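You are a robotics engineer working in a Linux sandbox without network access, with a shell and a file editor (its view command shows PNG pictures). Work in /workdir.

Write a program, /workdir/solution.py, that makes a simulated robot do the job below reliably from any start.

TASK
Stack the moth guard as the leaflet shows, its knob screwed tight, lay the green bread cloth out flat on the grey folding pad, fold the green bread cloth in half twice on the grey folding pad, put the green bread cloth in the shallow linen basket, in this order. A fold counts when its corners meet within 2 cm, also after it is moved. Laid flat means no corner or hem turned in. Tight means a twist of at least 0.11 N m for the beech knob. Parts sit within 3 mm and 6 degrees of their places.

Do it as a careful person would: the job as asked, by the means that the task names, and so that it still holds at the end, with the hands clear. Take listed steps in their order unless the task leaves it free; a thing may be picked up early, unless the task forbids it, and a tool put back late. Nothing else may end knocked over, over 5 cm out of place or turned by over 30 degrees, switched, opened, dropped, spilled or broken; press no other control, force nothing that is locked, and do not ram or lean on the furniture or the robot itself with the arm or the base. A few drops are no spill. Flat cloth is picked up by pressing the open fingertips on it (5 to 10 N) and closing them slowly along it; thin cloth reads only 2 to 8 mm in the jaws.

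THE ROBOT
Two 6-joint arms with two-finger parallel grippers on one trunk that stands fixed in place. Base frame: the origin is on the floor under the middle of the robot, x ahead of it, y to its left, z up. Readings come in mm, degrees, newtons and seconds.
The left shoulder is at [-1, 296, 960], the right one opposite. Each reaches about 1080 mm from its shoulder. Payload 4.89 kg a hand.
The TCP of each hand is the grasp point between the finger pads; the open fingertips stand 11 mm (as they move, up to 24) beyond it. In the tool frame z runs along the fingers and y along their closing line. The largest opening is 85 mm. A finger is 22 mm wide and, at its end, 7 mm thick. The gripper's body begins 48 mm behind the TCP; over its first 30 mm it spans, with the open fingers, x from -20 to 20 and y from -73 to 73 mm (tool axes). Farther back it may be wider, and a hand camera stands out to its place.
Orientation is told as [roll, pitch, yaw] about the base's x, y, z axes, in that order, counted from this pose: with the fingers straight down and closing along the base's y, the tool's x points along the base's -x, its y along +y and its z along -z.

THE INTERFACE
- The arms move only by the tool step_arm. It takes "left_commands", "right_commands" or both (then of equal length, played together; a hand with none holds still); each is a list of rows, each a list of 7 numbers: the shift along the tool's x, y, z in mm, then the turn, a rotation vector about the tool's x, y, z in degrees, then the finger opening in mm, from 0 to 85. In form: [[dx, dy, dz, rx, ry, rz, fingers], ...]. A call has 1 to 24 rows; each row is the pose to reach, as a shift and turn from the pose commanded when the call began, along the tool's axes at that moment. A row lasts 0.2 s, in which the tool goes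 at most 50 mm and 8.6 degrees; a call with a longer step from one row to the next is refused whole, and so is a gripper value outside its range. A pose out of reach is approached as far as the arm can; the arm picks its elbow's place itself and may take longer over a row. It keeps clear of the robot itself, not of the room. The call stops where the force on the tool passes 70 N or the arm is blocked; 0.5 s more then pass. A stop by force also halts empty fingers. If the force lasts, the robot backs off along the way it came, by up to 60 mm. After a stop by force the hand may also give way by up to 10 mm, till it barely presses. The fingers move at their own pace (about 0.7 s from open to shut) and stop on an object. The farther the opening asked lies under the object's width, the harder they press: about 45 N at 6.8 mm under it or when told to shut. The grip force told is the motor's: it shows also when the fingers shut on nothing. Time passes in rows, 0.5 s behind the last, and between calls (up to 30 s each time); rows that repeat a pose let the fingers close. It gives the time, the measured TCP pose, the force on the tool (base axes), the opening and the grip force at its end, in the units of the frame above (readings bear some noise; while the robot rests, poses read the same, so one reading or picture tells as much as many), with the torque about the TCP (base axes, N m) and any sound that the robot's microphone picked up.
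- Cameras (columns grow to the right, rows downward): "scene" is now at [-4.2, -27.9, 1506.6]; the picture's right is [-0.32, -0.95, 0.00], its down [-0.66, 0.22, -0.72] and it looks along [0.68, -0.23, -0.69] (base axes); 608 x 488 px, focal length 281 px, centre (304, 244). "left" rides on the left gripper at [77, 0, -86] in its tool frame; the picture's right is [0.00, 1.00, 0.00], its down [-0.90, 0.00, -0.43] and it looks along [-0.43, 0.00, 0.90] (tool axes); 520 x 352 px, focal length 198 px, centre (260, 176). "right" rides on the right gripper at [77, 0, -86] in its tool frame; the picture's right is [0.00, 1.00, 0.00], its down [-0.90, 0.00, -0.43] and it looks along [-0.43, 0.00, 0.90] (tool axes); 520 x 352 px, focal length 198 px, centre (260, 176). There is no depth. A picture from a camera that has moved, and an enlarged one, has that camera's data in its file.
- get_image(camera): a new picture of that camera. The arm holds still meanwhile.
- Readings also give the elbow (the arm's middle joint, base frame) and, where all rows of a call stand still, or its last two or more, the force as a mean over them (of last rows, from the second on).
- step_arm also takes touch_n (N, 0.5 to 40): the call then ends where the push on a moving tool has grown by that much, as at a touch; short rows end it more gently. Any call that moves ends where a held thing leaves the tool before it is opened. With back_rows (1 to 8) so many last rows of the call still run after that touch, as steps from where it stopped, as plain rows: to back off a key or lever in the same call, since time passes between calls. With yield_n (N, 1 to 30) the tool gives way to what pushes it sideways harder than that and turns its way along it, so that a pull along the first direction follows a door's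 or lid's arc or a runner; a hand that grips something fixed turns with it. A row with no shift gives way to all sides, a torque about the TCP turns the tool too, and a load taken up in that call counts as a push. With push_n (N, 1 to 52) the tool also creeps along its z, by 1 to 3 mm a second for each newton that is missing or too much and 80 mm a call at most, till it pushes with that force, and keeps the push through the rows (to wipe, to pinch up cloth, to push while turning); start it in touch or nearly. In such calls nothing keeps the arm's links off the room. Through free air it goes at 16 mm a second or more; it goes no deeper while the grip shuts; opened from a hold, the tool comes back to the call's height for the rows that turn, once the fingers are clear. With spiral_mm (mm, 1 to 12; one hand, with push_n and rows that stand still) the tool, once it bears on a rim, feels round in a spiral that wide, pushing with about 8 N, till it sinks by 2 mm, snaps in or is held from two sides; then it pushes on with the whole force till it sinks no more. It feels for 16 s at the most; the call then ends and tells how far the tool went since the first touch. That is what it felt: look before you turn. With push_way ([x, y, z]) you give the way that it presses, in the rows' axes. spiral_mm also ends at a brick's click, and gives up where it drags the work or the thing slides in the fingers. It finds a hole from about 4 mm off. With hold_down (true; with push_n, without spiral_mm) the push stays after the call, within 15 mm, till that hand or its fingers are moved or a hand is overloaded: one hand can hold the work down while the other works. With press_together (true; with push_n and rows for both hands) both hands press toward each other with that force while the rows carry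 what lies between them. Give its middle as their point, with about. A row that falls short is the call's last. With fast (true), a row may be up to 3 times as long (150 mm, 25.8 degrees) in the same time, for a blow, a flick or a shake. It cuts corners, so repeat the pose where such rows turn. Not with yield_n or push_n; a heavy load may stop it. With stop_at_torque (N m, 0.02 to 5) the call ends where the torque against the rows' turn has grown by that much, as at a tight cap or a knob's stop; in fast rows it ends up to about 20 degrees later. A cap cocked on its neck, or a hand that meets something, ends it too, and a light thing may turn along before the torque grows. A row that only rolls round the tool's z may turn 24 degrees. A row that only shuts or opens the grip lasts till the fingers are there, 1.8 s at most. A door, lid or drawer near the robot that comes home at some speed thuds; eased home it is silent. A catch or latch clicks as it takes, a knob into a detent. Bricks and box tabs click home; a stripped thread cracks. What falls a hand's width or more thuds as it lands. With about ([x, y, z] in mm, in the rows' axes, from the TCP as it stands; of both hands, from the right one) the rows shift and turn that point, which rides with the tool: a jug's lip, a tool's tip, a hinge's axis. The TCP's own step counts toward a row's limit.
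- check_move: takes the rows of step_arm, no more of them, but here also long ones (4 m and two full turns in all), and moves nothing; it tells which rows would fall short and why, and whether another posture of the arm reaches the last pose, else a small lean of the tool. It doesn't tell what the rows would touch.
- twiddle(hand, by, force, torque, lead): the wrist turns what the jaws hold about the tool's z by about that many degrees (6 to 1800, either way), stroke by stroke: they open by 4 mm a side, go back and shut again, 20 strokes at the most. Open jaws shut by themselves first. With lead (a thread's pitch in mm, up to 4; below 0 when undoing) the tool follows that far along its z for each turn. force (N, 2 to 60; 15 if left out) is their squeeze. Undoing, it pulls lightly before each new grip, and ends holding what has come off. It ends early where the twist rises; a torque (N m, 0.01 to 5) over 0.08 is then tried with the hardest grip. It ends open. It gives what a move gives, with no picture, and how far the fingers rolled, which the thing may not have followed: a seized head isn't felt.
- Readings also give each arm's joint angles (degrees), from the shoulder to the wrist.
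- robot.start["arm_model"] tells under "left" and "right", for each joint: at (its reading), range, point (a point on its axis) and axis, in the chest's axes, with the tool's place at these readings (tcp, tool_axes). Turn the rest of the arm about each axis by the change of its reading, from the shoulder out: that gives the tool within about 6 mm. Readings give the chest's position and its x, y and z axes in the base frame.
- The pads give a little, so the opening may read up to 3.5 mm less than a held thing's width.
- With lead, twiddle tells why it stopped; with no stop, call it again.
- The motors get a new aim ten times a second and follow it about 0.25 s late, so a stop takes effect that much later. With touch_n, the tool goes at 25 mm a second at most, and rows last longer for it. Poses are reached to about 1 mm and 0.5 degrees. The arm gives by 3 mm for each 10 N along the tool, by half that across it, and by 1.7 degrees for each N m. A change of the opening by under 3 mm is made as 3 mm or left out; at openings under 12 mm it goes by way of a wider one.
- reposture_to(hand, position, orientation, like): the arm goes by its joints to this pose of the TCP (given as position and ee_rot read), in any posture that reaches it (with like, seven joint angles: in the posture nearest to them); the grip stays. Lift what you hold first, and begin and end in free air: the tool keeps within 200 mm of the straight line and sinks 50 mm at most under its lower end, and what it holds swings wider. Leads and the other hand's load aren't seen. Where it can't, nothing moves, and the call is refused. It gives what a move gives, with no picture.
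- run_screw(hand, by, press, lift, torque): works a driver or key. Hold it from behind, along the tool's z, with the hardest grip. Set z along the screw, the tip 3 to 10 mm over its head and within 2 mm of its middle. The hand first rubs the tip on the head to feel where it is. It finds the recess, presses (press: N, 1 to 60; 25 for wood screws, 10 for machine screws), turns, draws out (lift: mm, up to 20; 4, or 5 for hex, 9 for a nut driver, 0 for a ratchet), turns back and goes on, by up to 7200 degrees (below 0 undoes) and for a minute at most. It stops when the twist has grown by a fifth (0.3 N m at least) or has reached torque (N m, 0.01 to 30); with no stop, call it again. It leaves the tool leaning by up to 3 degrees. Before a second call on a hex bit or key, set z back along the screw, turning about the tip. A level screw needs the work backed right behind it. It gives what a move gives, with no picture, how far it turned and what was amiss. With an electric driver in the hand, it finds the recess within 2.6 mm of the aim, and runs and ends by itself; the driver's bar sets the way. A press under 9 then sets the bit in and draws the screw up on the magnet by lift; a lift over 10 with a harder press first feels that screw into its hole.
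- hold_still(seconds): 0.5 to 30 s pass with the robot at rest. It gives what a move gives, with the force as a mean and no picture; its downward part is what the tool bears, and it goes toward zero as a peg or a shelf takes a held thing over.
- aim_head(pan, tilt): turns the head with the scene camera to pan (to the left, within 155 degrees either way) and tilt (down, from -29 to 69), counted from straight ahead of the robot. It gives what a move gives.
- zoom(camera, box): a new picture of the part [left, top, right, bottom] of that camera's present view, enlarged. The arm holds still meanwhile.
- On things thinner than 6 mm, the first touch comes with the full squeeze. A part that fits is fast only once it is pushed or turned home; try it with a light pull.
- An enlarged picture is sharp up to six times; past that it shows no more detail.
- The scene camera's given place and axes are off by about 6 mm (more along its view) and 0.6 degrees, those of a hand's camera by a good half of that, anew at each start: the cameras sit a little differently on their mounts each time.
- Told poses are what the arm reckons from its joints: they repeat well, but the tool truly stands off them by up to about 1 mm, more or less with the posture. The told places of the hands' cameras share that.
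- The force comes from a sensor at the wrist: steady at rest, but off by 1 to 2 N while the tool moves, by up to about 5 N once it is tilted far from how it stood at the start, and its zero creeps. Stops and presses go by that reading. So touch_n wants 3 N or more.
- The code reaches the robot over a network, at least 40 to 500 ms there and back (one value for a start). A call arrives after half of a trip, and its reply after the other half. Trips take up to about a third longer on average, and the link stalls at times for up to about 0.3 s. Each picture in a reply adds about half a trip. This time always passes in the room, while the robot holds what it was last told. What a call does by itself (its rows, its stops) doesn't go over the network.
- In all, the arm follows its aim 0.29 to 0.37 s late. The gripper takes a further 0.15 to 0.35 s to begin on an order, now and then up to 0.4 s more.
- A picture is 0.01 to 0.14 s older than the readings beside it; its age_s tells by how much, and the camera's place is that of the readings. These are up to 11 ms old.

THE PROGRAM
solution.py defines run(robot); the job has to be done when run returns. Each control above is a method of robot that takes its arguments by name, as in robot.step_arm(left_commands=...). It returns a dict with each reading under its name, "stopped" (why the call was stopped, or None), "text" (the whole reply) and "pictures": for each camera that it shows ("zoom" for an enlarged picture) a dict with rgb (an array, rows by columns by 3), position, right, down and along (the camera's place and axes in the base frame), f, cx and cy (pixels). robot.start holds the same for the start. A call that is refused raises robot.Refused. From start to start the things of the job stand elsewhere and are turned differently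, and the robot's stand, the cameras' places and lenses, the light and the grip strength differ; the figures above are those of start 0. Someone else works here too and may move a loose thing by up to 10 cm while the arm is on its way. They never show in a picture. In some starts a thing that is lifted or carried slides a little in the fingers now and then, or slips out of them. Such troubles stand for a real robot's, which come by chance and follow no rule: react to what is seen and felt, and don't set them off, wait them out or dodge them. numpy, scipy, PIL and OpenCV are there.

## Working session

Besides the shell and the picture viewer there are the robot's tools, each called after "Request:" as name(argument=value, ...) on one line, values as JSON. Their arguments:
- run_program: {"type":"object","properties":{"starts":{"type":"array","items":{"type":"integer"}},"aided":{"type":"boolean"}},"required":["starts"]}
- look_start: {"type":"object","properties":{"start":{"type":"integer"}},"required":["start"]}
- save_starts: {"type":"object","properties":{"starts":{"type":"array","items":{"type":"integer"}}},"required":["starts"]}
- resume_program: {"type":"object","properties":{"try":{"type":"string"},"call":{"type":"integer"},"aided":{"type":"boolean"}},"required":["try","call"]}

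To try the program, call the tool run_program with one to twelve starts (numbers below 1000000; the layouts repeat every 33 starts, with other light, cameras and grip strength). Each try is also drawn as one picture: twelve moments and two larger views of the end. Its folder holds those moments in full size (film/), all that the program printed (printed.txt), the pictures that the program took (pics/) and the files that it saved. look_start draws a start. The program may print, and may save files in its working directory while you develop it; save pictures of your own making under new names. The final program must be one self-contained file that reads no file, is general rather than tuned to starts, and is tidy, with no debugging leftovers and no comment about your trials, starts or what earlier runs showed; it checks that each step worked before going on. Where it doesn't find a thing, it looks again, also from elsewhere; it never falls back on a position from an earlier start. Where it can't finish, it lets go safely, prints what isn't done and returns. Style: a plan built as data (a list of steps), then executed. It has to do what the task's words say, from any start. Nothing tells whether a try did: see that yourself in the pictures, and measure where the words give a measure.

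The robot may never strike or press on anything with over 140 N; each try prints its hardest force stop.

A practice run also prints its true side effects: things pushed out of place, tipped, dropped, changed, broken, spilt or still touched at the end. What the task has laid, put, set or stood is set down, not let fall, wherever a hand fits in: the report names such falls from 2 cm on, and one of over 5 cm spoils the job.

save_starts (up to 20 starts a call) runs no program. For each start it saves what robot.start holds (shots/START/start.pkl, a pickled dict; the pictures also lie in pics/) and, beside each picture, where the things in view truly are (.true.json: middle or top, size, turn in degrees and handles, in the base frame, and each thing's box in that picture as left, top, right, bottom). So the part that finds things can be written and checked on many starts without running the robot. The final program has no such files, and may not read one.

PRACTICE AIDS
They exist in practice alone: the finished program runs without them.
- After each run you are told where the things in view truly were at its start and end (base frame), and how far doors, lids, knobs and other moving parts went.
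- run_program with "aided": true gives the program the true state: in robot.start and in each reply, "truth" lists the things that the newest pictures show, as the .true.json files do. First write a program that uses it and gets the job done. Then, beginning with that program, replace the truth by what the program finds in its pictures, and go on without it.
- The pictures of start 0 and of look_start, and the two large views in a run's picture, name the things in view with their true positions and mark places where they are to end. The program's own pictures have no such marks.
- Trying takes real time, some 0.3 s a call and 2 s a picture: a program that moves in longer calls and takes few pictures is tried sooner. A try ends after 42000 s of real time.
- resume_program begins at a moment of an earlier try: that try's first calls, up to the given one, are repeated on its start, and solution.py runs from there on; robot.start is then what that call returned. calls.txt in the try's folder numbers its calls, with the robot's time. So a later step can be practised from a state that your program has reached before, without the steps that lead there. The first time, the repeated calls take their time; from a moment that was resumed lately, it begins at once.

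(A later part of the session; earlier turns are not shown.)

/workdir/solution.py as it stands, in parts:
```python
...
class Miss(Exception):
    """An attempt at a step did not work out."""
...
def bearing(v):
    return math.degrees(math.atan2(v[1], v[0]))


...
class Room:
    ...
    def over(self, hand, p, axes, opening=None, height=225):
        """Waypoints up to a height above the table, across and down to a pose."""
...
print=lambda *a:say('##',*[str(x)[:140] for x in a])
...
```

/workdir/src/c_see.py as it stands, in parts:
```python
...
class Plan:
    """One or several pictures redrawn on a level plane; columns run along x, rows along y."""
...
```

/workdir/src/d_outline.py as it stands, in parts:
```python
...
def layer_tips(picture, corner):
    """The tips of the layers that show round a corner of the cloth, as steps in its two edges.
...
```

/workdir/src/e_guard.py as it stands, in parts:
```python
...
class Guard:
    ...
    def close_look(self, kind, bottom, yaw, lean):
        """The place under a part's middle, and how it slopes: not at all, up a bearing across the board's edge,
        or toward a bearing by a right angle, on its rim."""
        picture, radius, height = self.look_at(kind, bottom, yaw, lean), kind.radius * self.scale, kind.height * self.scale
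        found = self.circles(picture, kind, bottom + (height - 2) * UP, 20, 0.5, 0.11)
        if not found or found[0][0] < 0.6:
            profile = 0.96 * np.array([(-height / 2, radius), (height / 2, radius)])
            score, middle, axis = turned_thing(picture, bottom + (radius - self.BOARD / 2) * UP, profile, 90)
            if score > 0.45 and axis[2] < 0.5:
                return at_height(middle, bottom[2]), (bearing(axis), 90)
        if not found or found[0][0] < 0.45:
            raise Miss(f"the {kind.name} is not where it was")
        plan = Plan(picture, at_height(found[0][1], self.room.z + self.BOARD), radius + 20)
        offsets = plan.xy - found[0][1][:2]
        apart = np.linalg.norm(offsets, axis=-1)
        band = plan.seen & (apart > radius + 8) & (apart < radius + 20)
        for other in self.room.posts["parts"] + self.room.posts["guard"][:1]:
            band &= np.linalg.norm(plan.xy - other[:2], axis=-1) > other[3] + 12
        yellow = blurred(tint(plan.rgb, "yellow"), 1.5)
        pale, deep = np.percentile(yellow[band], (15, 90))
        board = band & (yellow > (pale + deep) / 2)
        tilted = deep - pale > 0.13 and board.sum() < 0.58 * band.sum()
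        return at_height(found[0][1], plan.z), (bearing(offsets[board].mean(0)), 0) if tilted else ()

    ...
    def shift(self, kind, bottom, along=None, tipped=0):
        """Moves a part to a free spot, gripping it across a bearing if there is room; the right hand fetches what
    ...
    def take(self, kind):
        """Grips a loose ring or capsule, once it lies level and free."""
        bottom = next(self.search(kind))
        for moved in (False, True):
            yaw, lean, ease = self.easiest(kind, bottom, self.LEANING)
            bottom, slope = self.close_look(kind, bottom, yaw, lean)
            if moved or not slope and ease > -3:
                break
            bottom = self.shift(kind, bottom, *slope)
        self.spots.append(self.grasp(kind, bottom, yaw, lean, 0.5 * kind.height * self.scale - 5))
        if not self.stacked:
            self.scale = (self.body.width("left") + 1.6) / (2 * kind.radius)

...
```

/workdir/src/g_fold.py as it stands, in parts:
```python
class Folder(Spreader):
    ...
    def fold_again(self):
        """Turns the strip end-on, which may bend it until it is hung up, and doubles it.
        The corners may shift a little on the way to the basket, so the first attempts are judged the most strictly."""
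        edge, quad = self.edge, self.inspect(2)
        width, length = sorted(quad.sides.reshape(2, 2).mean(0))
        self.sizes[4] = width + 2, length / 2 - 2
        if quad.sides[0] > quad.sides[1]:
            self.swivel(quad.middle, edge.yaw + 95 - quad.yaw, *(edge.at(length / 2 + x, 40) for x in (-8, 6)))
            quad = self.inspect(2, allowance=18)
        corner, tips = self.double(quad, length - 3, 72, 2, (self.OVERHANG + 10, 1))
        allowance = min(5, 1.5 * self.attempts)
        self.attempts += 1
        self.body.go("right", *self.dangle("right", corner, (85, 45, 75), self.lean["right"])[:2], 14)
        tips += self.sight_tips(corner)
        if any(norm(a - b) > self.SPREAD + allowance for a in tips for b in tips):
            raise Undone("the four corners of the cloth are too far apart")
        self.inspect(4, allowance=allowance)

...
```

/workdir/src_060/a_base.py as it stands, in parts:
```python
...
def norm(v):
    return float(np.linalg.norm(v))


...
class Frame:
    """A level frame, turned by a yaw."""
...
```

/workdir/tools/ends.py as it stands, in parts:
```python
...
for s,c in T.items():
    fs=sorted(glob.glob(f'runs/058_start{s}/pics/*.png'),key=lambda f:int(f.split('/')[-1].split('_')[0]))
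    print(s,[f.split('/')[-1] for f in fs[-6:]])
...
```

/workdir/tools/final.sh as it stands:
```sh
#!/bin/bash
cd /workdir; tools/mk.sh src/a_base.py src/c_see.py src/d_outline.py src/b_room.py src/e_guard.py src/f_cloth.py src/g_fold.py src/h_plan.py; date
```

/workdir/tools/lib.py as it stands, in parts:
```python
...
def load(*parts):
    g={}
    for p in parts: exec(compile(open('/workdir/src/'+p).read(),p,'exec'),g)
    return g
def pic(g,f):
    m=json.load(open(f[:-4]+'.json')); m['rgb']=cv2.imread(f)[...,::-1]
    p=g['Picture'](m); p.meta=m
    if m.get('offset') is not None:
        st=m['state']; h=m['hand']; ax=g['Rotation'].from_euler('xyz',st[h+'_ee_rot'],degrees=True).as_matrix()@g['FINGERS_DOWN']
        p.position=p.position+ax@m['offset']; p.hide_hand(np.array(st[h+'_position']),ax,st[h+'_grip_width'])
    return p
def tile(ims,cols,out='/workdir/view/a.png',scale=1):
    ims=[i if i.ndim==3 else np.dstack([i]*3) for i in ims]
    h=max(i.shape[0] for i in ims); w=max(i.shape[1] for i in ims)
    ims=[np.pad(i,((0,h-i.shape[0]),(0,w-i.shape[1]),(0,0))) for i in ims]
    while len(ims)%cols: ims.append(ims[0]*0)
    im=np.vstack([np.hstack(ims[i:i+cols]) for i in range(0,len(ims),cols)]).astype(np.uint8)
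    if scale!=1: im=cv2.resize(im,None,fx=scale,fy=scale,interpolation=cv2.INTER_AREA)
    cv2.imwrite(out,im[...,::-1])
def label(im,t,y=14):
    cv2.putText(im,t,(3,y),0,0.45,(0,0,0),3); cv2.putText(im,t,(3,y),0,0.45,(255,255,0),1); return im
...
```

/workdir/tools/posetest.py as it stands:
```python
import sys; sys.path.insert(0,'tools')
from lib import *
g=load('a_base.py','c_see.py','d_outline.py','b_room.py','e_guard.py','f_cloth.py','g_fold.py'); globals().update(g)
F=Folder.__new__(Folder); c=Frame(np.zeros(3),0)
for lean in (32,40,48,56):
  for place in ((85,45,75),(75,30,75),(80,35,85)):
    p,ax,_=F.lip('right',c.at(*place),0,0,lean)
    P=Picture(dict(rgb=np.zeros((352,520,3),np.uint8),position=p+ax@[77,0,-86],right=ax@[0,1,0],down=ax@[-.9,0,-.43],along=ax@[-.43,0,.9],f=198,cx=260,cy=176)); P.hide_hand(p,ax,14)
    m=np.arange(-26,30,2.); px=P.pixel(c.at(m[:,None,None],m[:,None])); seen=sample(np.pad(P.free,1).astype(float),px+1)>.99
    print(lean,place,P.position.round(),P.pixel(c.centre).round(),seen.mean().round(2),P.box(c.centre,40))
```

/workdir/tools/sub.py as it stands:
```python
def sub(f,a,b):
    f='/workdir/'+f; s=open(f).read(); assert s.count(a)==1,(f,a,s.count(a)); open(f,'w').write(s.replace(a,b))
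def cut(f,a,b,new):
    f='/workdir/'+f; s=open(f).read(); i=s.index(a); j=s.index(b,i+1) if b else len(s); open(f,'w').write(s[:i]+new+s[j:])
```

```bash
cd /workdir && grep -v "^\[[^]]*\] \.\(offset\|grey\|PAD\|basket\|see_b\|SWEEP\)" runs/064_start957/log.txt | cut -c1-130; sed -i 's/(85, 45, 75)/(62, 30, 75)/' src/g_fold.py; sed -i 's/for place in (.*):/for place in ((62,30,75),):/' tools/posetest.py; python3 tools/posetest.py; python3 tools/trailtest.py 062; tools/final.sh && python3 -c "import solution" && python3 -m pyflakes solution.py 2>&1 | head; awk 'length>130' solution.py | wc -l; grep -n "def fold_again" -A22 solution.py; cp solution.py keep_065.py
```

```text
[ 498|25|392s] .scan [[0,0]] [761,-116] r0.65 k0.72 k0.71 k0.45
[ 501|27|396s] knobfit 0.86 -0.00
[ 501|27|396s] look ring [0.1,0.6] tilt 90 [-58,90]
[ 517|32|408s] .grasp 10.39 -0.68
[ 527|35|417s] shift ring -58.00 90
[ 532|37|421s] knobfit 0.90 -0.00
[ 532|37|421s] look ring [2.5,1.2] tilt 90 [46,90]
[ 538|41|429s] .grasp 1.93 -1.48
[ 544|45|433s] .rod [0.2,0.4] tip -2.11 tilt 0
[ 545|46|433s] ## Could not stack part 7, a cedar ring: the cedar ring has turned in the jaws.
[ 566|53|453s] .scan [[0,0]] [761.2,-115.6] r0.47 k0.72 k0.71 k0.36
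[ 570|55|457s] knobfit 0.86 -0.00
[ 570|55|457s] look ring [1.1,0.2] tilt 90 [-138,90]
[ 580|60|468s] .grasp 2.00 -1.88
[ 596|64|480s] shift ring -138.00 90
[ 602|67|487s] look ring [0.1,0.7] tilt 0 []
[ 609|71|495s] .grasp 1.73 -1.08
[ 614|75|499s] .rod [0.8,1] tip -2.11 tilt 0
[ 635|80|507s] .top 7 132.66 1.01
[ 635|80|507s] LEFT []
32 (62, 30, 75) [  4. -47. 168.] [384. 151.] 1.0 [313, 95, 473, 203]
40 (62, 30, 75) [ -9. -47. 159.] [399. 157.] 1.0 [325, 97, 499, 214]
48 (62, 30, 75) [-20. -47. 149.] [416. 165.] 1.0 [330, 99, 520, 228]
56 (62, 30, 75) [-29. -47. 137.] [432. 174.] 0.99 [309, 102, 520, 245]
062_914:329 20,22/19 | 062_918:198 15,14/14
10
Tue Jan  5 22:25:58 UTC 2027
python3.13: No module named pyflakes
0
1955:    def fold_again(self):
1956-        """Turns the strip end-on, which may bend it until it is hung up, and doubles it.
1957-        The corners may shift a little on the way to the basket, so the first attempts are judged the most strictly."""
1958-        edge, quad = self.edge, self.inspect(2)
1959-        width, length = sorted(quad.sides.reshape(2, 2).mean(0))
1960-        self.sizes[4] = width + 2, length / 2 - 2
1961-        if quad.sides[0] > quad.sides[1]:
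1962-            self.swivel(quad.middle, edge.yaw + 95 - quad.yaw, *(edge.at(length / 2 + x, 40) for x in (-8, 6)))
1963-            quad = self.inspect(2, allowance=18)
1964-        corner, tips = self.double(quad, length - 3, 72, 2, (self.OVERHANG + 10, 1))
1965-        allowance = min(5, 1.5 * self.attempts)
1966-        self.attempts += 1
1967-        self.body.go("right", *self.dangle("right", corner, (62, 30, 75), self.lean["right"])[:2], 14)
1968-        tips += self.sight_tips(corner)
1969-        if any(norm(a - b) > self.SPREAD + allowance for a in tips for b in tips):
1970-            raise Undone("the four corners of the cloth are too far apart")
1971-        self.inspect(4, allowance=allowance)
1972-
1973-    def lay_in(self, length):
1974-        """Sets the hanging tip of the cloth into a far corner of the basket and lays the rest down toward the near one."""
1975-        body, basket = self.body, self.room.basket
1976-        floor, far = Frame(at_height(basket.centre, self.room.z + 5), basket.yaw - 45), 1.1 * basket.half
1977-        curve = [(0, 1.22, 10), (0, 1, 10), (0.17, 0.85, 14), (0.36, 0.72, 18), (0.52, 0.52, 34), (0.66, 0.28, 42)]
```

```bash
cd /workdir && python3 - <<'E'
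import sys; sys.path.insert(0,'tools')
from sub import *
f='src/e_guard.py'
sub(f,'''"""The place under a part's middle, and how it slopes: not at all, up a bearing across the board's edge,
        or toward a bearing by a right angle, on its rim."""''','''"""The place under a part's middle, a bearing, and how far it is tipped over. The bearing is the way uphill
        if it lies across the board's edge, that of its axis if it stands on its rim, and else None."""''')
sub(f,'(bearing(axis), 90)\n','bearing(axis), 90\n')
sub(f,'(bearing(offsets[board].mean(0)), 0) if tilted else ()','bearing(offsets[board].mean(0)) if tilted else None, 0')
sub(f,'for moved in (False, True):','for moves in range(4):')
sub(f,'''            bottom, slope = self.close_look(kind, bottom, yaw, lean)
            if moved or not slope and ease > -3:
                break
            bottom = self.shift(kind, bottom, *slope)
''','''            bottom, along, tipped = self.close_look(kind, bottom, yaw, lean)
            if not tipped and (moves or along is None and ease > -3):
                break
            bottom = self.shift(kind, bottom, along, tipped)
        else:
            raise Miss(f"the {kind.name} stays on its rim")
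''')
E
tools/final.sh && python3 -c "import solution" && grep -n "def take(" -A17 solution.py && cp solution.py keep_065.py
```

```text
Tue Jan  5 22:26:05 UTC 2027
1174:    def take(self, kind):
1175-        """Grips a loose ring or capsule, once it lies level and free."""
1176-        bottom = next(self.search(kind))
1177-        for moves in range(4):
1178-            yaw, lean, ease = self.easiest(kind, bottom, self.LEANING)
1179-            bottom, along, tipped = self.close_look(kind, bottom, yaw, lean)
1180-            if not tipped and (moves or along is None and ease > -3):
1181-                break
1182-            bottom = self.shift(kind, bottom, along, tipped)
1183-        else:
1184-            raise Miss(f"the {kind.name} stays on its rim")
1185-        self.spots.append(self.grasp(kind, bottom, yaw, lean, 0.5 * kind.height * self.scale - 5))
1186-        if not self.stacked:
1187-            self.scale = (self.body.width("left") + 1.6) / (2 * kind.radius)
1188-
1189-    def stand_knob(self):
1190-        """The place of the knob, once it stands upright where the hand can take it from above."""
1191-        for bottom in self.search(KNOB):
```

Request:
run_program(starts=[960,961,962,963,964,965,966,967,968,969,970,971])

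```text
start 960: the simulator could not run this start; take another

start 961: the simulator could not run this start; take another

start 962: the simulator could not run this start; take another

start 963: the simulator could not run this start; take another

start 964: the simulator could not run this start; take another

start 965: the simulator could not run this start; take another

start 966: the simulator could not run this start; take another

start 967: the simulator could not run this start; take another

start 968: the simulator could not run this start; take another

start 969: the simulator could not run this start; take another

start 970: the simulator could not run this start; take another

start 971: the simulator could not run this start; take another
```

```bash
cd /workdir; cmp solution.py keep_065.py && echo same; ls -d runs/06[5-9]* 2>/dev/null; for d in runs/065_*; do echo $d $(ls $d | tr '\n' ' ') $(ls $d/pics 2>/dev/null | wc -l) $(ls -lt --time-style=+%H:%M $d/pics 2>/dev/null | sed -n 2p | awk '{print $6,$7}'); done; df -h /workdir /tmp | cat; du -sh runs; free -g | head -2
```

```text
same
runs/065_start960
runs/065_start961
runs/065_start962
runs/065_start963
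runs/065_start964
runs/065_start965
runs/065_start966
runs/065_start967
runs/065_start968
runs/065_start969
runs/065_start970
runs/065_start971
runs/065_start960 pics printed.txt solution.py 166 00:00 000_left.json
runs/065_start961 pics printed.txt solution.py 166 00:00 000_left.json
runs/065_start962 pics printed.txt solution.py 170 00:00 000_left.json
runs/065_start963 pics printed.txt solution.py 156 00:00 000_left.json
runs/065_start964 pics printed.txt solution.py 166 00:00 000_left.json
runs/065_start965 pics printed.txt solution.py 168 00:00 000_left.json
runs/065_start966 pics printed.txt solution.py 144 00:00 000_left.json
runs/065_start967 pics printed.txt solution.py 142 00:00 000_left.json
runs/065_start968 pics printed.txt solution.py 154 00:00 000_left.json
runs/065_start969 pics printed.txt solution.py 160 00:00 000_left.json
runs/065_start970 pics printed.txt solution.py 156 00:00 000_left.json
runs/065_start971 pics printed.txt solution.py 156 00:00 000_left.json
Filesystem      Size  Used Avail Use% Mounted on
/dev/vda        252G   16G   66G  20% /
/dev/vda        252G   16G   66G  20% /
14G	runs
               total        used        free      shared  buff/cache   available
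Mem:               3           0           3           0           0           3
```

```bash
cd /workdir && stat -c '%n %y %z' runs/065_start960 runs/065_start971/pics runs/065_start960/printed.txt; cat runs/065_*/printed.txt | head; for d in runs/065_*; do ls $d/pics | sort -n | tail -1; done | tr '\n' ' '
```

```text
runs/065_start960 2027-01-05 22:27:03.478406862 +0000 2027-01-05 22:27:03.478406862 +0000
runs/065_start971/pics 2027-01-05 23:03:06.168958136 +0000 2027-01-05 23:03:06.168958136 +0000
runs/065_start960/printed.txt 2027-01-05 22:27:03.454275243 +0000 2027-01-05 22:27:03.454275243 +0000
Could not lay the cloth out flat: a hand did not reach its place.
Could not lay the cloth out flat: a hand did not reach its place.
Could not stack part 1, a cedar ring: the rod is not where it was.
Could not stack part 6, a lavender capsule: stopped in row 4 (left hand): the held thing left the tool; the commanded pose is now the measured one.
Could not stack part 7, a cedar ring: stopped in row 7 (left hand): the held thing left the tool; the commanded pose is now the measured one.
Could not screw the knob tight: the beech knob is not in the jaws.
Could not stack part 3, a cedar ring: a finger came down on the cedar ring.
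Could not lay the cloth out flat: stopped in row 10 (left hand): the held thing left the tool; the commanded pose is now the measured one.
Could not stack part 3, a cedar ring: the cedar ring is not in the jaws.
Could not stack part 4, a lavender capsule: stopped in row 9 (left hand): the held thing left the tool; the commanded pose is now the measured one.
377_right.png 375_zoom.png 372_zoom.png 367_zoom.png 344_zoom.png 353_zoom.png 333_zoom.png 321_zoom.png 379_zoom.png 339_zoom.png 351_zoom.png 337_zoom.png 
```

Request:
run_program(starts=[972,973,974,975,976,978,979,980,981,982])

```text
start 972: the program ran to its end; ended at 895 s after 441 calls; force stops 0; side effects: none; picture: runs/066_start972/film.png
truly, at the start (base frame, mm): moth guard foot middle [753.0, -7.0, 827.0], turned 118.0 degrees; cedar ring middle [650.0, 166.0, 759.0], turned 25.0 degrees; lavender capsule middle [852.0, 130.0, 766.0], turned -116.0 degrees; cedar ring middle [665.0, 33.0, 762.0], turned -95.0 degrees; lavender capsule middle [915.0, 133.0, 766.0], turned -88.0 degrees; cedar ring middle [778.0, 93.0, 762.0], turned -92.0 degrees; lavender capsule middle [885.0, 41.0, 766.0], turned 56.0 degrees; cedar ring middle [656.0, -52.0, 760.0], turned 8.0 degrees; beech knob middle [915.0, -26.0, 767.0], turned -88.0 degrees; green bread cloth middle [851.0, -298.0, 773.0], its own corners [[942.0, -257.0, 758.0], [866.0, -357.0, 747.0], [742.0, -346.0, 759.0], [899.0, -249.0, 773.0]], 21% lying open; basket top [789.0, -651.0, 751.0], turned -88.0 degrees; moth guard board middle [805.0, 45.0, 751.0], turned -88.0 degrees
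truly, at the end (base frame, mm): moth guard foot middle [754.0, -8.0, 827.0], turned 118.0 degrees; cedar ring middle [753.0, -8.0, 812.0], turned -4.0 degrees; lavender capsule middle [754.0, -9.0, 795.0], turned -112.0 degrees; cedar ring middle [753.0, -8.0, 881.0], turned -92.0 degrees; lavender capsule middle [753.0, -8.0, 864.0], turned -80.0 degrees; cedar ring middle [754.0, -9.0, 777.0], turned -107.0 degrees; lavender capsule middle [754.0, -9.0, 829.0], turned 45.0 degrees; cedar ring middle [754.0, -8.0, 846.0], turned 0.0 degrees; beech knob middle [754.0, -8.0, 900.0], turned -130.0 degrees; green bread cloth middle [794.0, -663.0, 755.0], its own corners [[711.0, -580.0, 756.0], [706.0, -584.0, 756.0], [706.0, -579.0, 752.0], [708.0, -580.0, 754.0]], 27% lying open; grey folding pad top [861.0, -299.0, 746.0], turned -88.0 degrees; basket top [789.0, -651.0, 751.0], turned -88.0 degrees
The job is done.

start 973: the program ran to its end; ended at 1537 s after 739 calls; force stops 0; side effects: none; picture: runs/066_start973/film.png
truly, at the start (base frame, mm): moth guard foot middle [794.0, 45.0, 827.0], turned -88.0 degrees; cedar ring middle [676.0, 192.0, 762.0], turned -88.0 degrees; lavender capsule middle [922.0, 194.0, 766.0], turned 41.0 degrees; cedar ring middle [697.0, 91.0, 762.0], turned -39.0 degrees; lavender capsule middle [767.0, 193.0, 766.0], turned 98.0 degrees; cedar ring middle [787.0, 124.0, 762.0], turned 116.0 degrees; lavender capsule middle [932.0, 79.0, 766.0], turned -60.0 degrees; cedar ring middle [634.0, -5.0, 758.0], turned 70.0 degrees; beech knob middle [719.0, 2.0, 767.0], turned 113.0 degrees; green bread cloth middle [811.0, -217.0, 776.0], its own corners [[898.0, -199.0, 758.0], [824.0, -286.0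, 747.0], [724.0, -253.0, 751.0], [854.0, -150.0, 790.0]], 18% lying open; basket top [819.0, -630.0, 751.0], turned -72.0 degrees; moth guard board middle [792.0, 113.0, 751.0], turned -88.0 degrees
truly, at the end (base frame, mm): moth guard foot middle [794.0, 44.0, 827.0], turned -89.0 degrees; cedar ring middle [794.0, 45.0, 846.0], turned -104.0 degrees; lavender capsule middle [794.0, 45.0, 829.0], turned 45.0 degrees; cedar ring middle [794.0, 44.0, 881.0], turned -4.0 degrees; lavender capsule middle [794.0, 45.0, 795.0], turned 92.0 degrees; cedar ring middle [794.0, 44.0, 777.0], turned 126.0 degrees; lavender capsule middle [794.0, 45.0, 864.0], turned -51.0 degrees; cedar ring middle [794.0, 45.0, 812.0], turned 99.0 degrees; beech knob middle [794.0, 44.0, 900.0], turned -156.0 degrees; green bread cloth middle [825.0, -637.0, 755.0], its own corners [[727.0, -576.0, 761.0], [723.0, -582.0, 763.0], [721.0, -578.0, 752.0], [721.0, -577.0, 761.0]], 27% lying open; grey folding pad top [847.0, -230.0, 746.0], turned -88.0 degrees; basket top [819.0, -630.0, 751.0], turned -72.0 degrees
Could not screw the knob tight: the beech knob is not in the jaws.
Could not fold the cloth in half again: the four corners of the cloth are too far apart.
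Could not fold the cloth in half: the cloth does not lie flat.
The job is done.

start 974: the program ran to its end; ended at 1197 s after 459 calls; force stops 0; side effects: none; picture: runs/066_start974/film.png
truly, at the start (base frame, mm): moth guard foot middle [770.0, -103.0, 823.0], turned -6.0 degrees; cedar ring middle [651.0, 76.0, 755.0], turned -152.0 degrees; lavender capsule middle [796.0, 20.0, 759.0], turned -6.0 degrees; cedar ring middle [611.0, -5.0, 755.0], turned -111.0 degrees; lavender capsule middle [899.0, 32.0, 759.0], turned -83.0 degrees; cedar ring middle [725.0, 43.0, 755.0], turned -94.0 degrees; lavender capsule middle [900.0, -50.0, 759.0], turned 134.0 degrees; cedar ring middle [623.0, -132.0, 755.0], turned -85.0 degrees; beech knob middle [863.0, -116.0, 760.0], turned -94.0 degrees; green bread cloth middle [792.0, -359.0, 767.0], its own corners [[892.0, -344.0, 743.0], [805.0, -443.0, 739.0], [688.0, -416.0, 739.0], [830.0, -233.0, 762.0]], 20% lying open; grey folding pad top [778.0, -385.0, 738.0], turned -94.0 degrees; basket top [696.0, -762.0, 744.0], turned -97.0 degrees; shallow linen basket middle [696.0, -762.0, 763.0], turned -97.0 degrees
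truly, at the end (base frame, mm): moth guard foot middle [772.0, -104.0, 823.0], turned -7.0 degrees; cedar ring middle [772.0, -104.0, 881.0], turned -170.0 degrees; lavender capsule middle [772.0, -105.0, 789.0], turned -17.0 degrees; cedar ring middle [772.0, -105.0, 807.0], turned -113.0 degrees; lavender capsule middle [772.0, -104.0, 826.0], turned -118.0 degrees; cedar ring middle [771.0, -105.0, 771.0], turned -100.0 degrees; lavender capsule middle [772.0, -104.0, 862.0], turned 135.0 degrees; cedar ring middle [772.0, -104.0, 844.0], turned -82.0 degrees; beech knob middle [772.0, -104.0, 900.0], turned -56.0 degrees; green bread cloth middle [692.0, -762.0, 748.0], its own corners [[622.0, -664.0, 745.0], [625.0, -668.0, 747.0], [627.0, -665.0, 750.0], [619.0, -672.0, 749.0]], 26% lying open; grey folding pad top [778.0, -385.0, 738.0], turned -94.0 degrees; basket top [696.0, -762.0, 744.0], turned -97.0 degrees
The job is done.

start 975: the program ran to its end; ended at 2819 s after 1318 calls; force stops 0; side effects: none; picture: runs/066_start975/film.png
truly, at the start (base frame, mm): moth guard foot middle [754.0, -88.0, 826.0], turned -94.0 degrees; cedar ring middle [611.0, 102.0, 758.0], turned 114.0 degrees; lavender capsule middle [723.0, -2.0, 765.0], turned 99.0 degrees; cedar ring middle [607.0, -38.0, 759.0], turned 158.0 degrees; lavender capsule middle [897.0, -3.0, 765.0], turned -41.0 degrees; cedar ring middle [806.0, -14.0, 761.0], turned -26.0 degrees; lavender capsule middle [790.0, 64.0, 765.0], turned 83.0 degrees; cedar ring middle [594.0, -117.0, 758.0], turned -95.0 degrees; beech knob middle [878.0, -123.0, 766.0], turned 127.0 degrees; green bread cloth middle [791.0, -355.0, 772.0], its own corners [[891.0,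 -352.0, 754.0], [807.0, -436.0, 746.0], [703.0, -349.0, 758.0], [829.0, -300.0, 776.0]], 19% lying open; basket top [708.0, -775.0, 751.0], turned -100.0 degrees; shallow linen basket middle [708.0, -775.0, 768.0], turned -100.0 degrees
truly, at the end (base frame, mm): moth guard foot middle [753.0, -86.0, 826.0], turned -93.0 degrees; cedar ring middle [753.0, -86.0, 881.0], turned 145.0 degrees; lavender capsule middle [753.0, -86.0, 794.0], turned 95.0 degrees; cedar ring middle [753.0, -86.0, 846.0], turned -159.0 degrees; lavender capsule middle [753.0, -86.0, 863.0], turned -6.0 degrees; cedar ring middle [752.0, -86.0, 776.0], turned -46.0 degrees; lavender capsule middle [753.0, -86.0, 829.0], turned 66.0 degrees; cedar ring middle [753.0, -86.0, 811.0], turned -104.0 degrees; beech knob middle [753.0, -86.0, 899.0], turned 140.0 degrees; green bread cloth middle [701.0, -778.0, 755.0], its own corners [[643.0, -677.0, 761.0], [638.0, -686.0, 763.0], [635.0, -679.0, 757.0], [642.0, -678.0, 755.0]], 26% lying open; grey folding pad top [779.0, -370.0, 746.0], turned -94.0 degrees; basket top [708.0, -775.0, 751.0], turned -100.0 degrees
Could not stack part 1, a cedar ring: stopped in row 7 (left hand): the held thing left the tool; the commanded pose is now the measured one.
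Could not lay the cloth out flat: the cloth has slipped from the jaws.
Could not lay the cloth out flat: the cloth does not come to lie flat.
Could not fold the cloth in half again: the four corners of the cloth are too far apart.
Could not fold the cloth in half: the cloth does not lie flat.
Could not lay the cloth out flat: stopped in row 6 (right hand): the held thing left the tool; the commanded pose is now the measured one.
The job is done.

start 976: the program ran to its end; ended at 1309 s after 577 calls; force stops 0; side effects: none; picture: runs/066_start976/film.png
truly, at the start (base frame, mm): moth guard foot middle [802.0, -36.0, 821.0], turned -96.0 degrees; cedar ring middle [702.0, 130.0, 751.0], turned -96.0 degrees; lavender capsule middle [909.0, 30.0, 755.0], turned 97.0 degrees; cedar ring middle [693.0, 46.0, 751.0], turned -96.0 degrees; lavender capsule middle [936.0, 104.0, 755.0], turned -96.0 degrees; cedar ring middle [782.0, 121.0, 751.0], turned -96.0 degrees; lavender capsule middle [802.0, 35.0, 755.0], turned 165.0 degrees; cedar ring middle [677.0, -55.0, 751.0], turned -76.0 degrees; beech knob middle [889.0, -82.0, 757.0], turned -9.0 degrees; green bread cloth middle [768.0, -299.0, 761.0], its own corners [[892.0, -282.0, 736.0], [799.0, -374.0, 736.0], [665.0, -330.0, 736.0], [745.0, -204.0, 785.0]], 22% lying open; basket top [705.0, -680.0, 740.0], turned -95.0 degrees; shallow linen basket middle [705.0, -680.0, 757.0], turned -95.0 degrees
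truly, at the end (base frame, mm): moth guard foot middle [801.0, -34.0, 821.0], turned -96.0 degrees; cedar ring middle [801.0, -34.0, 879.0], turned -112.0 degrees; lavender capsule middle [801.0, -33.0, 823.0], turned 86.0 degrees; cedar ring middle [801.0, -33.0, 842.0], turned -66.0 degrees; lavender capsule middle [801.0, -34.0, 861.0], turned -131.0 degrees; cedar ring middle [802.0, -34.0, 767.0], turned -96.0 degrees; lavender capsule middle [801.0, -33.0, 786.0], turned 175.0 degrees; cedar ring middle [801.0, -34.0, 805.0], turned -68.0 degrees; beech knob middle [801.0, -34.0, 899.0], turned 137.0 degrees; green bread cloth middle [707.0, -682.0, 744.0], its own corners [[630.0, -589.0, 746.0], [634.0, -589.0, 746.0], [638.0, -587.0, 747.0], [631.0, -594.0, 747.0]], 25% lying open; grey folding pad top [815.0, -315.0, 735.0], turned -96.0 degrees; basket top [705.0, -680.0, 740.0], turned -95.0 degrees
The job is done.

start 978: the program ran to its end; ended at 2570 s after 1181 calls; force stops 0; side effects: none; picture: runs/066_start978/film.png
truly, at the start (base frame, mm): moth guard foot middle [841.0, 28.0, 821.0], turned -167.0 degrees; cedar ring middle [670.0, 168.0, 755.0], turned -84.0 degrees; lavender capsule middle [792.0, 110.0, 759.0], turned 83.0 degrees; cedar ring middle [707.0, 72.0, 755.0], turned -41.0 degrees; lavender capsule middle [901.0, 187.0, 759.0], turned -30.0 degrees; cedar ring middle [818.0, 187.0, 755.0], turned -131.0 degrees; lavender capsule middle [900.0, 114.0, 759.0], turned -84.0 degrees; cedar ring middle [738.0, -3.0, 755.0], turned 0.0 degrees; beech knob middle [602.0, 38.0, 752.0], turned -167.0 degrees; green bread cloth middle [866.0, -220.0, 767.0], its own corners [[970.0, -179.0, 762.0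], [911.0, -295.0, 740.0], [807.0, -286.0, 749.0], [863.0, -109.0, 779.0]], 20% lying open; grey folding pad top [842.0, -243.0, 740.0], turned -86.0 degrees; basket top [812.0, -631.0, 745.0], turned -97.0 degrees; moth guard board middle [790.0, 97.0, 744.0], turned -84.0 degrees
truly, at the end (base frame, mm): moth guard foot middle [841.0, 28.0, 821.0], turned -167.0 degrees; cedar ring middle [841.0, 29.0, 806.0], turned -100.0 degrees; lavender capsule middle [841.0, 28.0, 788.0], turned 68.0 degrees; cedar ring middle [841.0, 28.0, 771.0], turned -47.0 degrees; lavender capsule middle [841.0, 28.0, 858.0], turned -40.0 degrees; cedar ring middle [841.0, 28.0, 875.0], turned -166.0 degrees; lavender capsule middle [841.0, 28.0, 823.0], turned -99.0 degrees; cedar ring middle [841.0, 28.0, 840.0], turned 0.0 degrees; beech knob middle [841.0, 28.0, 894.0], turned 11.0 degrees; green bread cloth middle [809.0, -635.0, 748.0], its own corners [[742.0, -538.0, 749.0], [741.0, -539.0, 751.0], [738.0, -542.0, 752.0], [740.0, -537.0, 747.0]], 26% lying open; grey folding pad top [842.0, -243.0, 740.0], turned -86.0 degrees; basket top [812.0, -631.0, 745.0], turned -97.0 degrees
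Could not fold the cloth in half again: the four corners of the cloth are too far apart.
Could not fold the cloth in half: the cloth does not lie flat.
Could not fold the cloth in half again: the four corners of the cloth are too far apart.
Could not fold the cloth in half: the cloth does not lie flat.
Could not fold the cloth in half again: the four corners of the cloth are too far apart.
Could not fold the cloth in half: the cloth does not lie flat.
Could not fold the cloth in half again: the four corners of the cloth are too far apart.
Could not fold the cloth in half: the cloth does not lie flat.
The job is done.

start 979: the program ran to its end; ended at 1241 s after 579 calls; force stops 0; side effects: none; picture: runs/066_start979/film.png
truly, at the start (base frame, mm): moth guard foot middle [809.0, -20.0, 834.0], turned 56.0 degrees; cedar ring middle [618.0, 148.0, 762.0], turned 82.0 degrees; lavender capsule middle [814.0, 127.0, 769.0], turned -89.0 degrees; cedar ring middle [709.0, 38.0, 765.0], turned 99.0 degrees; lavender capsule middle [888.0, 128.0, 769.0], turned -89.0 degrees; cedar ring middle [738.0, 126.0, 765.0], turned -89.0 degrees; lavender capsule middle [903.0, 41.0, 769.0], turned -124.0 degrees; cedar ring middle [677.0, -75.0, 763.0], turned -89.0 degrees; beech knob middle [885.0, -22.0, 770.0], turned -89.0 degrees; green bread cloth middle [811.0, -282.0, 776.0], its own corners [[904.0, -291.0, 761.0], [837.0, -361.0, 750.0], [710.0, -303.0, 750.0], [818.0, -226.0, 809.0]], 19% lying open; basket top [762.0, -681.0, 754.0], turned -89.0 degrees; moth guard board middle [775.0, 47.0, 753.0], turned -89.0 degrees
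truly, at the end (base frame, mm): moth guard foot middle [808.0, -19.0, 834.0], turned 56.0 degrees; cedar ring middle [807.0, -19.0, 818.0], turned 11.0 degrees; lavender capsule middle [807.0, -19.0, 800.0], turned -89.0 degrees; cedar ring middle [808.0, -19.0, 781.0], turned 95.0 degrees; lavender capsule middle [808.0, -19.0, 837.0], turned -84.0 degrees; cedar ring middle [808.0, -19.0, 892.0], turned -99.0 degrees; lavender capsule middle [807.0, -19.0, 874.0], turned -124.0 degrees; cedar ring middle [807.0, -19.0, 855.0], turned -64.0 degrees; beech knob middle [808.0, -19.0, 912.0], turned 174.0 degrees; green bread cloth middle [765.0, -685.0, 758.0], its own corners [[681.0, -597.0, 755.0], [684.0, -601.0, 760.0], [688.0, -598.0, 760.0], [680.0, -606.0, 763.0]], 26% lying open; grey folding pad top [824.0, -297.0, 749.0], turned -89.0 degrees; basket top [762.0, -681.0, 754.0], turned -89.0 degrees
Could not screw the knob tight: the beech knob is not in the jaws.
Could not fold the cloth in half again: the four corners of the cloth are too far apart.
Could not fold the cloth in half: the cloth does not lie flat.
The job is done.

start 980: the program ran to its end; ended at 1614 s after 726 calls; force stops 0; side effects: none; picture: runs/066_start980/film.png
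truly, at the start (base frame, mm): moth guard foot middle [787.0, -51.0, 835.0], turned -91.0 degrees; cedar ring middle [649.0, 129.0, 764.0], turned -147.0 degrees; lavender capsule middle [833.0, 95.0, 768.0], turned -91.0 degrees; cedar ring middle [669.0, 18.0, 764.0], turned -91.0 degrees; lavender capsule middle [911.0, 93.0, 768.0], turned -91.0 degrees; cedar ring middle [760.0, 26.0, 764.0], turned -107.0 degrees; lavender capsule middle [927.0, 16.0, 768.0], turned -107.0 degrees; cedar ring middle [663.0, -62.0, 764.0], turned 144.0 degrees; beech knob middle [871.0, -74.0, 769.0], turned 7.0 degrees; green bread cloth middle [788.0, -318.0, 772.0], its own corners [[888.0, -304.0, 753.0], [820.0, -395.0, 748.0], [710.0, -376.0, 756.0], [817.0, -232.0, 762.0]], 22% lying open; basket top [746.0, -716.0, 752.0], turned -85.0 degrees
truly, at the end (base frame, mm): moth guard foot middle [787.0, -50.0, 835.0], turned -91.0 degrees; cedar ring middle [786.0, -50.0, 818.0], turned -163.0 degrees; lavender capsule middle [786.0, -50.0, 799.0], turned -106.0 degrees; cedar ring middle [786.0, -51.0, 895.0], turned -106.0 degrees; lavender capsule middle [786.0, -50.0, 838.0], turned -100.0 degrees; cedar ring middle [787.0, -50.0, 780.0], turned -92.0 degrees; lavender capsule middle [787.0, -51.0, 876.0], turned -112.0 degrees; cedar ring middle [786.0, -50.0, 857.0], turned 144.0 degrees; beech knob middle [787.0, -50.0, 915.0], turned 100.0 degrees; green bread cloth middle [747.0, -730.0, 756.0], its own corners [[662.0, -647.0, 757.0], [663.0, -652.0, 756.0], [657.0, -648.0, 753.0], [657.0, -654.0, 758.0]], 26% lying open; grey folding pad top [825.0, -331.0, 747.0], turned -91.0 degrees; basket top [746.0, -716.0, 752.0], turned -85.0 degrees
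Could not stand the knob clear of the growing stack: the beech knob is not in the jaws.
Could not lay the cloth out flat: the cloth has slipped from the jaws.
Could not fold the cloth in half again: the four corners of the cloth are too far apart.
Could not fold the cloth in half: the cloth does not lie flat.
Could not lay the cloth out flat: stopped in row 3 (right hand): the held thing left the tool; the commanded pose is now the measured one.
The job is done.

start 981: the program ran to its end; ended at 1083 s after 511 calls; force stops 0; side effects: none; picture: runs/066_start981/film.png
truly, at the start (base frame, mm): moth guard foot middle [768.0, 97.0, 828.0], turned 138.0 degrees; cedar ring middle [649.0, 255.0, 759.0], turned -11.0 degrees; lavender capsule middle [814.0, 250.0, 763.0], turned -84.0 degrees; cedar ring middle [670.0, 151.0, 759.0], turned -84.0 degrees; lavender capsule middle [878.0, 247.0, 763.0], turned 43.0 degrees; cedar ring middle [738.0, 187.0, 759.0], turned 73.0 degrees; lavender capsule middle [939.0, 147.0, 761.0], turned -46.0 degrees; cedar ring middle [663.0, 33.0, 759.0], turned -54.0 degrees; beech knob middle [872.0, 90.0, 764.0], turned -109.0 degrees; green bread cloth middle [831.0, -159.0, 770.0], its own corners [[913.0, -140.0, 757.0], [854.0, -225.0, 744.0], [730.0, -217.0, 744.0], [853.0, -86.0, 781.0]], 19% lying open; basket top [874.0, -539.0, 748.0], turned -75.0 degrees; moth guard board middle [783.0, 162.0, 747.0], turned -84.0 degrees
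truly, at the end (base frame, mm): moth guard foot middle [768.0, 97.0, 828.0], turned 138.0 degrees; cedar ring middle [768.0, 96.0, 812.0], turned -28.0 degrees; lavender capsule middle [768.0, 96.0, 794.0], turned -105.0 degrees; cedar ring middle [768.0, 97.0, 885.0], turned -84.0 degrees; lavender capsule middle [768.0, 97.0, 830.0], turned 28.0 degrees; cedar ring middle [768.0, 97.0, 775.0], turned 79.0 degrees; lavender capsule middle [768.0, 96.0, 867.0], turned -38.0 degrees; cedar ring middle [768.0, 97.0, 849.0], turned -39.0 degrees; beech knob middle [768.0, 97.0, 905.0], turned 49.0 degrees; green bread cloth middle [882.0, -553.0, 752.0], its own corners [[778.0, -491.0, 749.0], [780.0, -487.0, 750.0], [782.0, -489.0, 753.0], [781.0, -497.0, 756.0]], 26% lying open; grey folding pad top [863.0, -177.0, 743.0], turned -84.0 degrees; basket top [874.0, -539.0, 748.0], turned -75.0 degrees
Could not lay the cloth out flat: the cloth has slipped from the jaws.
The job is done.

start 982: the program ran to its end; ended at 1434 s after 630 calls; force stops 0; side effects: none; picture: runs/066_start982/film.png
truly, at the start (base frame, mm): moth guard foot middle [793.0, 6.0, 820.0], turned -89.0 degrees; cedar ring middle [831.0, 196.0, 754.0], turned -41.0 degrees; lavender capsule middle [840.0, 95.0, 761.0], turned 40.0 degrees; cedar ring middle [649.0, 86.0, 757.0], turned 17.0 degrees; lavender capsule middle [911.0, 155.0, 761.0], turned -89.0 degrees; cedar ring middle [752.0, 152.0, 757.0], turned -89.0 degrees; lavender capsule middle [922.0, 66.0, 761.0], turned 47.0 degrees; cedar ring middle [647.0, -29.0, 757.0], turned 71.0 degrees; beech knob middle [857.0, -10.0, 762.0], turned 4.0 degrees; green bread cloth middle [769.0, -265.0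, 762.0], its own corners [[884.0, -232.0, 742.0], [810.0, -339.0, 742.0], [665.0, -250.0, 742.0], [785.0, -112.0, 743.0]], 30% lying open; basket top [806.0, -679.0, 746.0], turned -92.0 degrees
truly, at the end (base frame, mm): moth guard foot middle [793.0, 6.0, 820.0], turned -89.0 degrees; cedar ring middle [793.0, 5.0, 873.0], turned -49.0 degrees; lavender capsule middle [793.0, 6.0, 789.0], turned 51.0 degrees; cedar ring middle [792.0, 5.0, 839.0], turned 7.0 degrees; lavender capsule middle [792.0, 5.0, 822.0], turned -94.0 degrees; cedar ring middle [793.0, 5.0, 772.0], turned -99.0 degrees; lavender capsule middle [792.0, 5.0, 856.0], turned 52.0 degrees; cedar ring middle [793.0, 5.0, 805.0], turned 71.0 degrees; beech knob middle [793.0, 6.0, 891.0], turned -142.0 degrees; green bread cloth middle [813.0, -688.0, 750.0], its own corners [[730.0, -603.0, 753.0], [736.0, -600.0, 753.0], [736.0, -600.0, 750.0], [731.0, -602.0, 750.0]], 26% lying open; grey folding pad top [844.0, -272.0, 741.0], turned -89.0 degrees; basket top [806.0, -679.0, 746.0], turned -92.0 degrees
Could not lay the cloth out flat: the cloth does not come to lie flat.
The job is done.
```

```bash
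cd /workdir; cmp solution.py runs/066_start972/solution.py && echo "file unchanged"; python3 - <<'E'
import numpy as np
C={972:[[711,-580,756],[706,-584,756],[706,-579,752],[708,-580,754]],973:[[727,-576,761],[723,-582,763],[721,-578,752],[721,-577,761]],974:[[622,-664,745],[625,-668,747],[627,-665,750],[619,-672,749]],975:[[643,-677,761],[638,-686,763],[635,-679,757],[642,-678,755]],976:[[630,-589,746],[634,-589,746],[638,-587,747],[631,-594,747]],978:[[742,-538,749],[741,-539,751],[738,-542,752],[740,-537,747]],979:[[681,-597,755],[684,-601,760],[688,-598,760],[680,-606,763]],980:[[662,-647,757],[663,-652,756],[657,-648,753],[657,-654,758]],981:[[778,-491,749],[780,-487,750],[782,-489,753],[781,-497,756]],982:[[730,-603,753],[736,-600,753],[736,-600,750],[731,-602,750]]}
print({k:round(float(np.linalg.norm(np.array(c)[:,None]-np.array(c),axis=-1).max()),1) for k,c in C.items()})
E
cat > tools/tippics.py <<'E'
import sys; sys.path.insert(0,'tools')
from lib import *
g=load('a_base.py','c_see.py','d_outline.py'); globals().update(g)
ims=[]
for a in sys.argv[1:]:
    r,z=a.split(':'); d='runs/'+r.replace('_','_start'); z=float(z)+2
    fs=sorted(glob.glob(d+'/pics/*.png'),key=lambda f:int(f.split('/')[-1].split('_')[0])); k=[f.split('_')[-1][0] for f in fs]
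    for i in range(len(fs)-7):
        if ''.join(k[i:i+7])=='lrzlrzz':
            P=[pic(g,fs[i+j]) for j in (5,6)]; yaw=bearing(P[0].axes[0])+180
            ray=np.r_[(P[0].size/2-P[0].centre)/P[0].f,1]@P[0].axes; c=P[0].position+ray*(z-P[0].position[2])/ray[2]
            T=[layer_tips(p,Frame(c,yaw)) for p in P]; sp=lambda t:max([norm(a-b) for a in t for b in t],default=-1)
            for p,t,txt in zip(P,T,(f'{r[-3:]} before {sp(T[0]):.0f}',f'after {sp(T[1]):.0f} both {sp(T[0]+T[1]):.0f}')):
                pl=Plan(p,c,30,0.3); im=pl.rgb.copy()
                for q in t: cv2.circle(im,tuple(map(int,(q[:2]-pl.origin)/0.3)),5,(255,255,0),1)
                ims.append(label(im,txt))
tile(ims,8)
E
rm -f view/a.png; python3 tools/tippics.py 066_973:746 066_975:746 066_978:740 066_979:749 066_980:747 066_972:746 066_974:738 066_976:735 066_981:743 066_982:741
```

```text
file unchanged
{972: 6.5, 973: 11.9, 974: 10.7, 975: 12.0, 976: 9.9, 978: 7.3, 979: 12.1, 980: 8.7, 981: 11.7, 982: 7.3}
```

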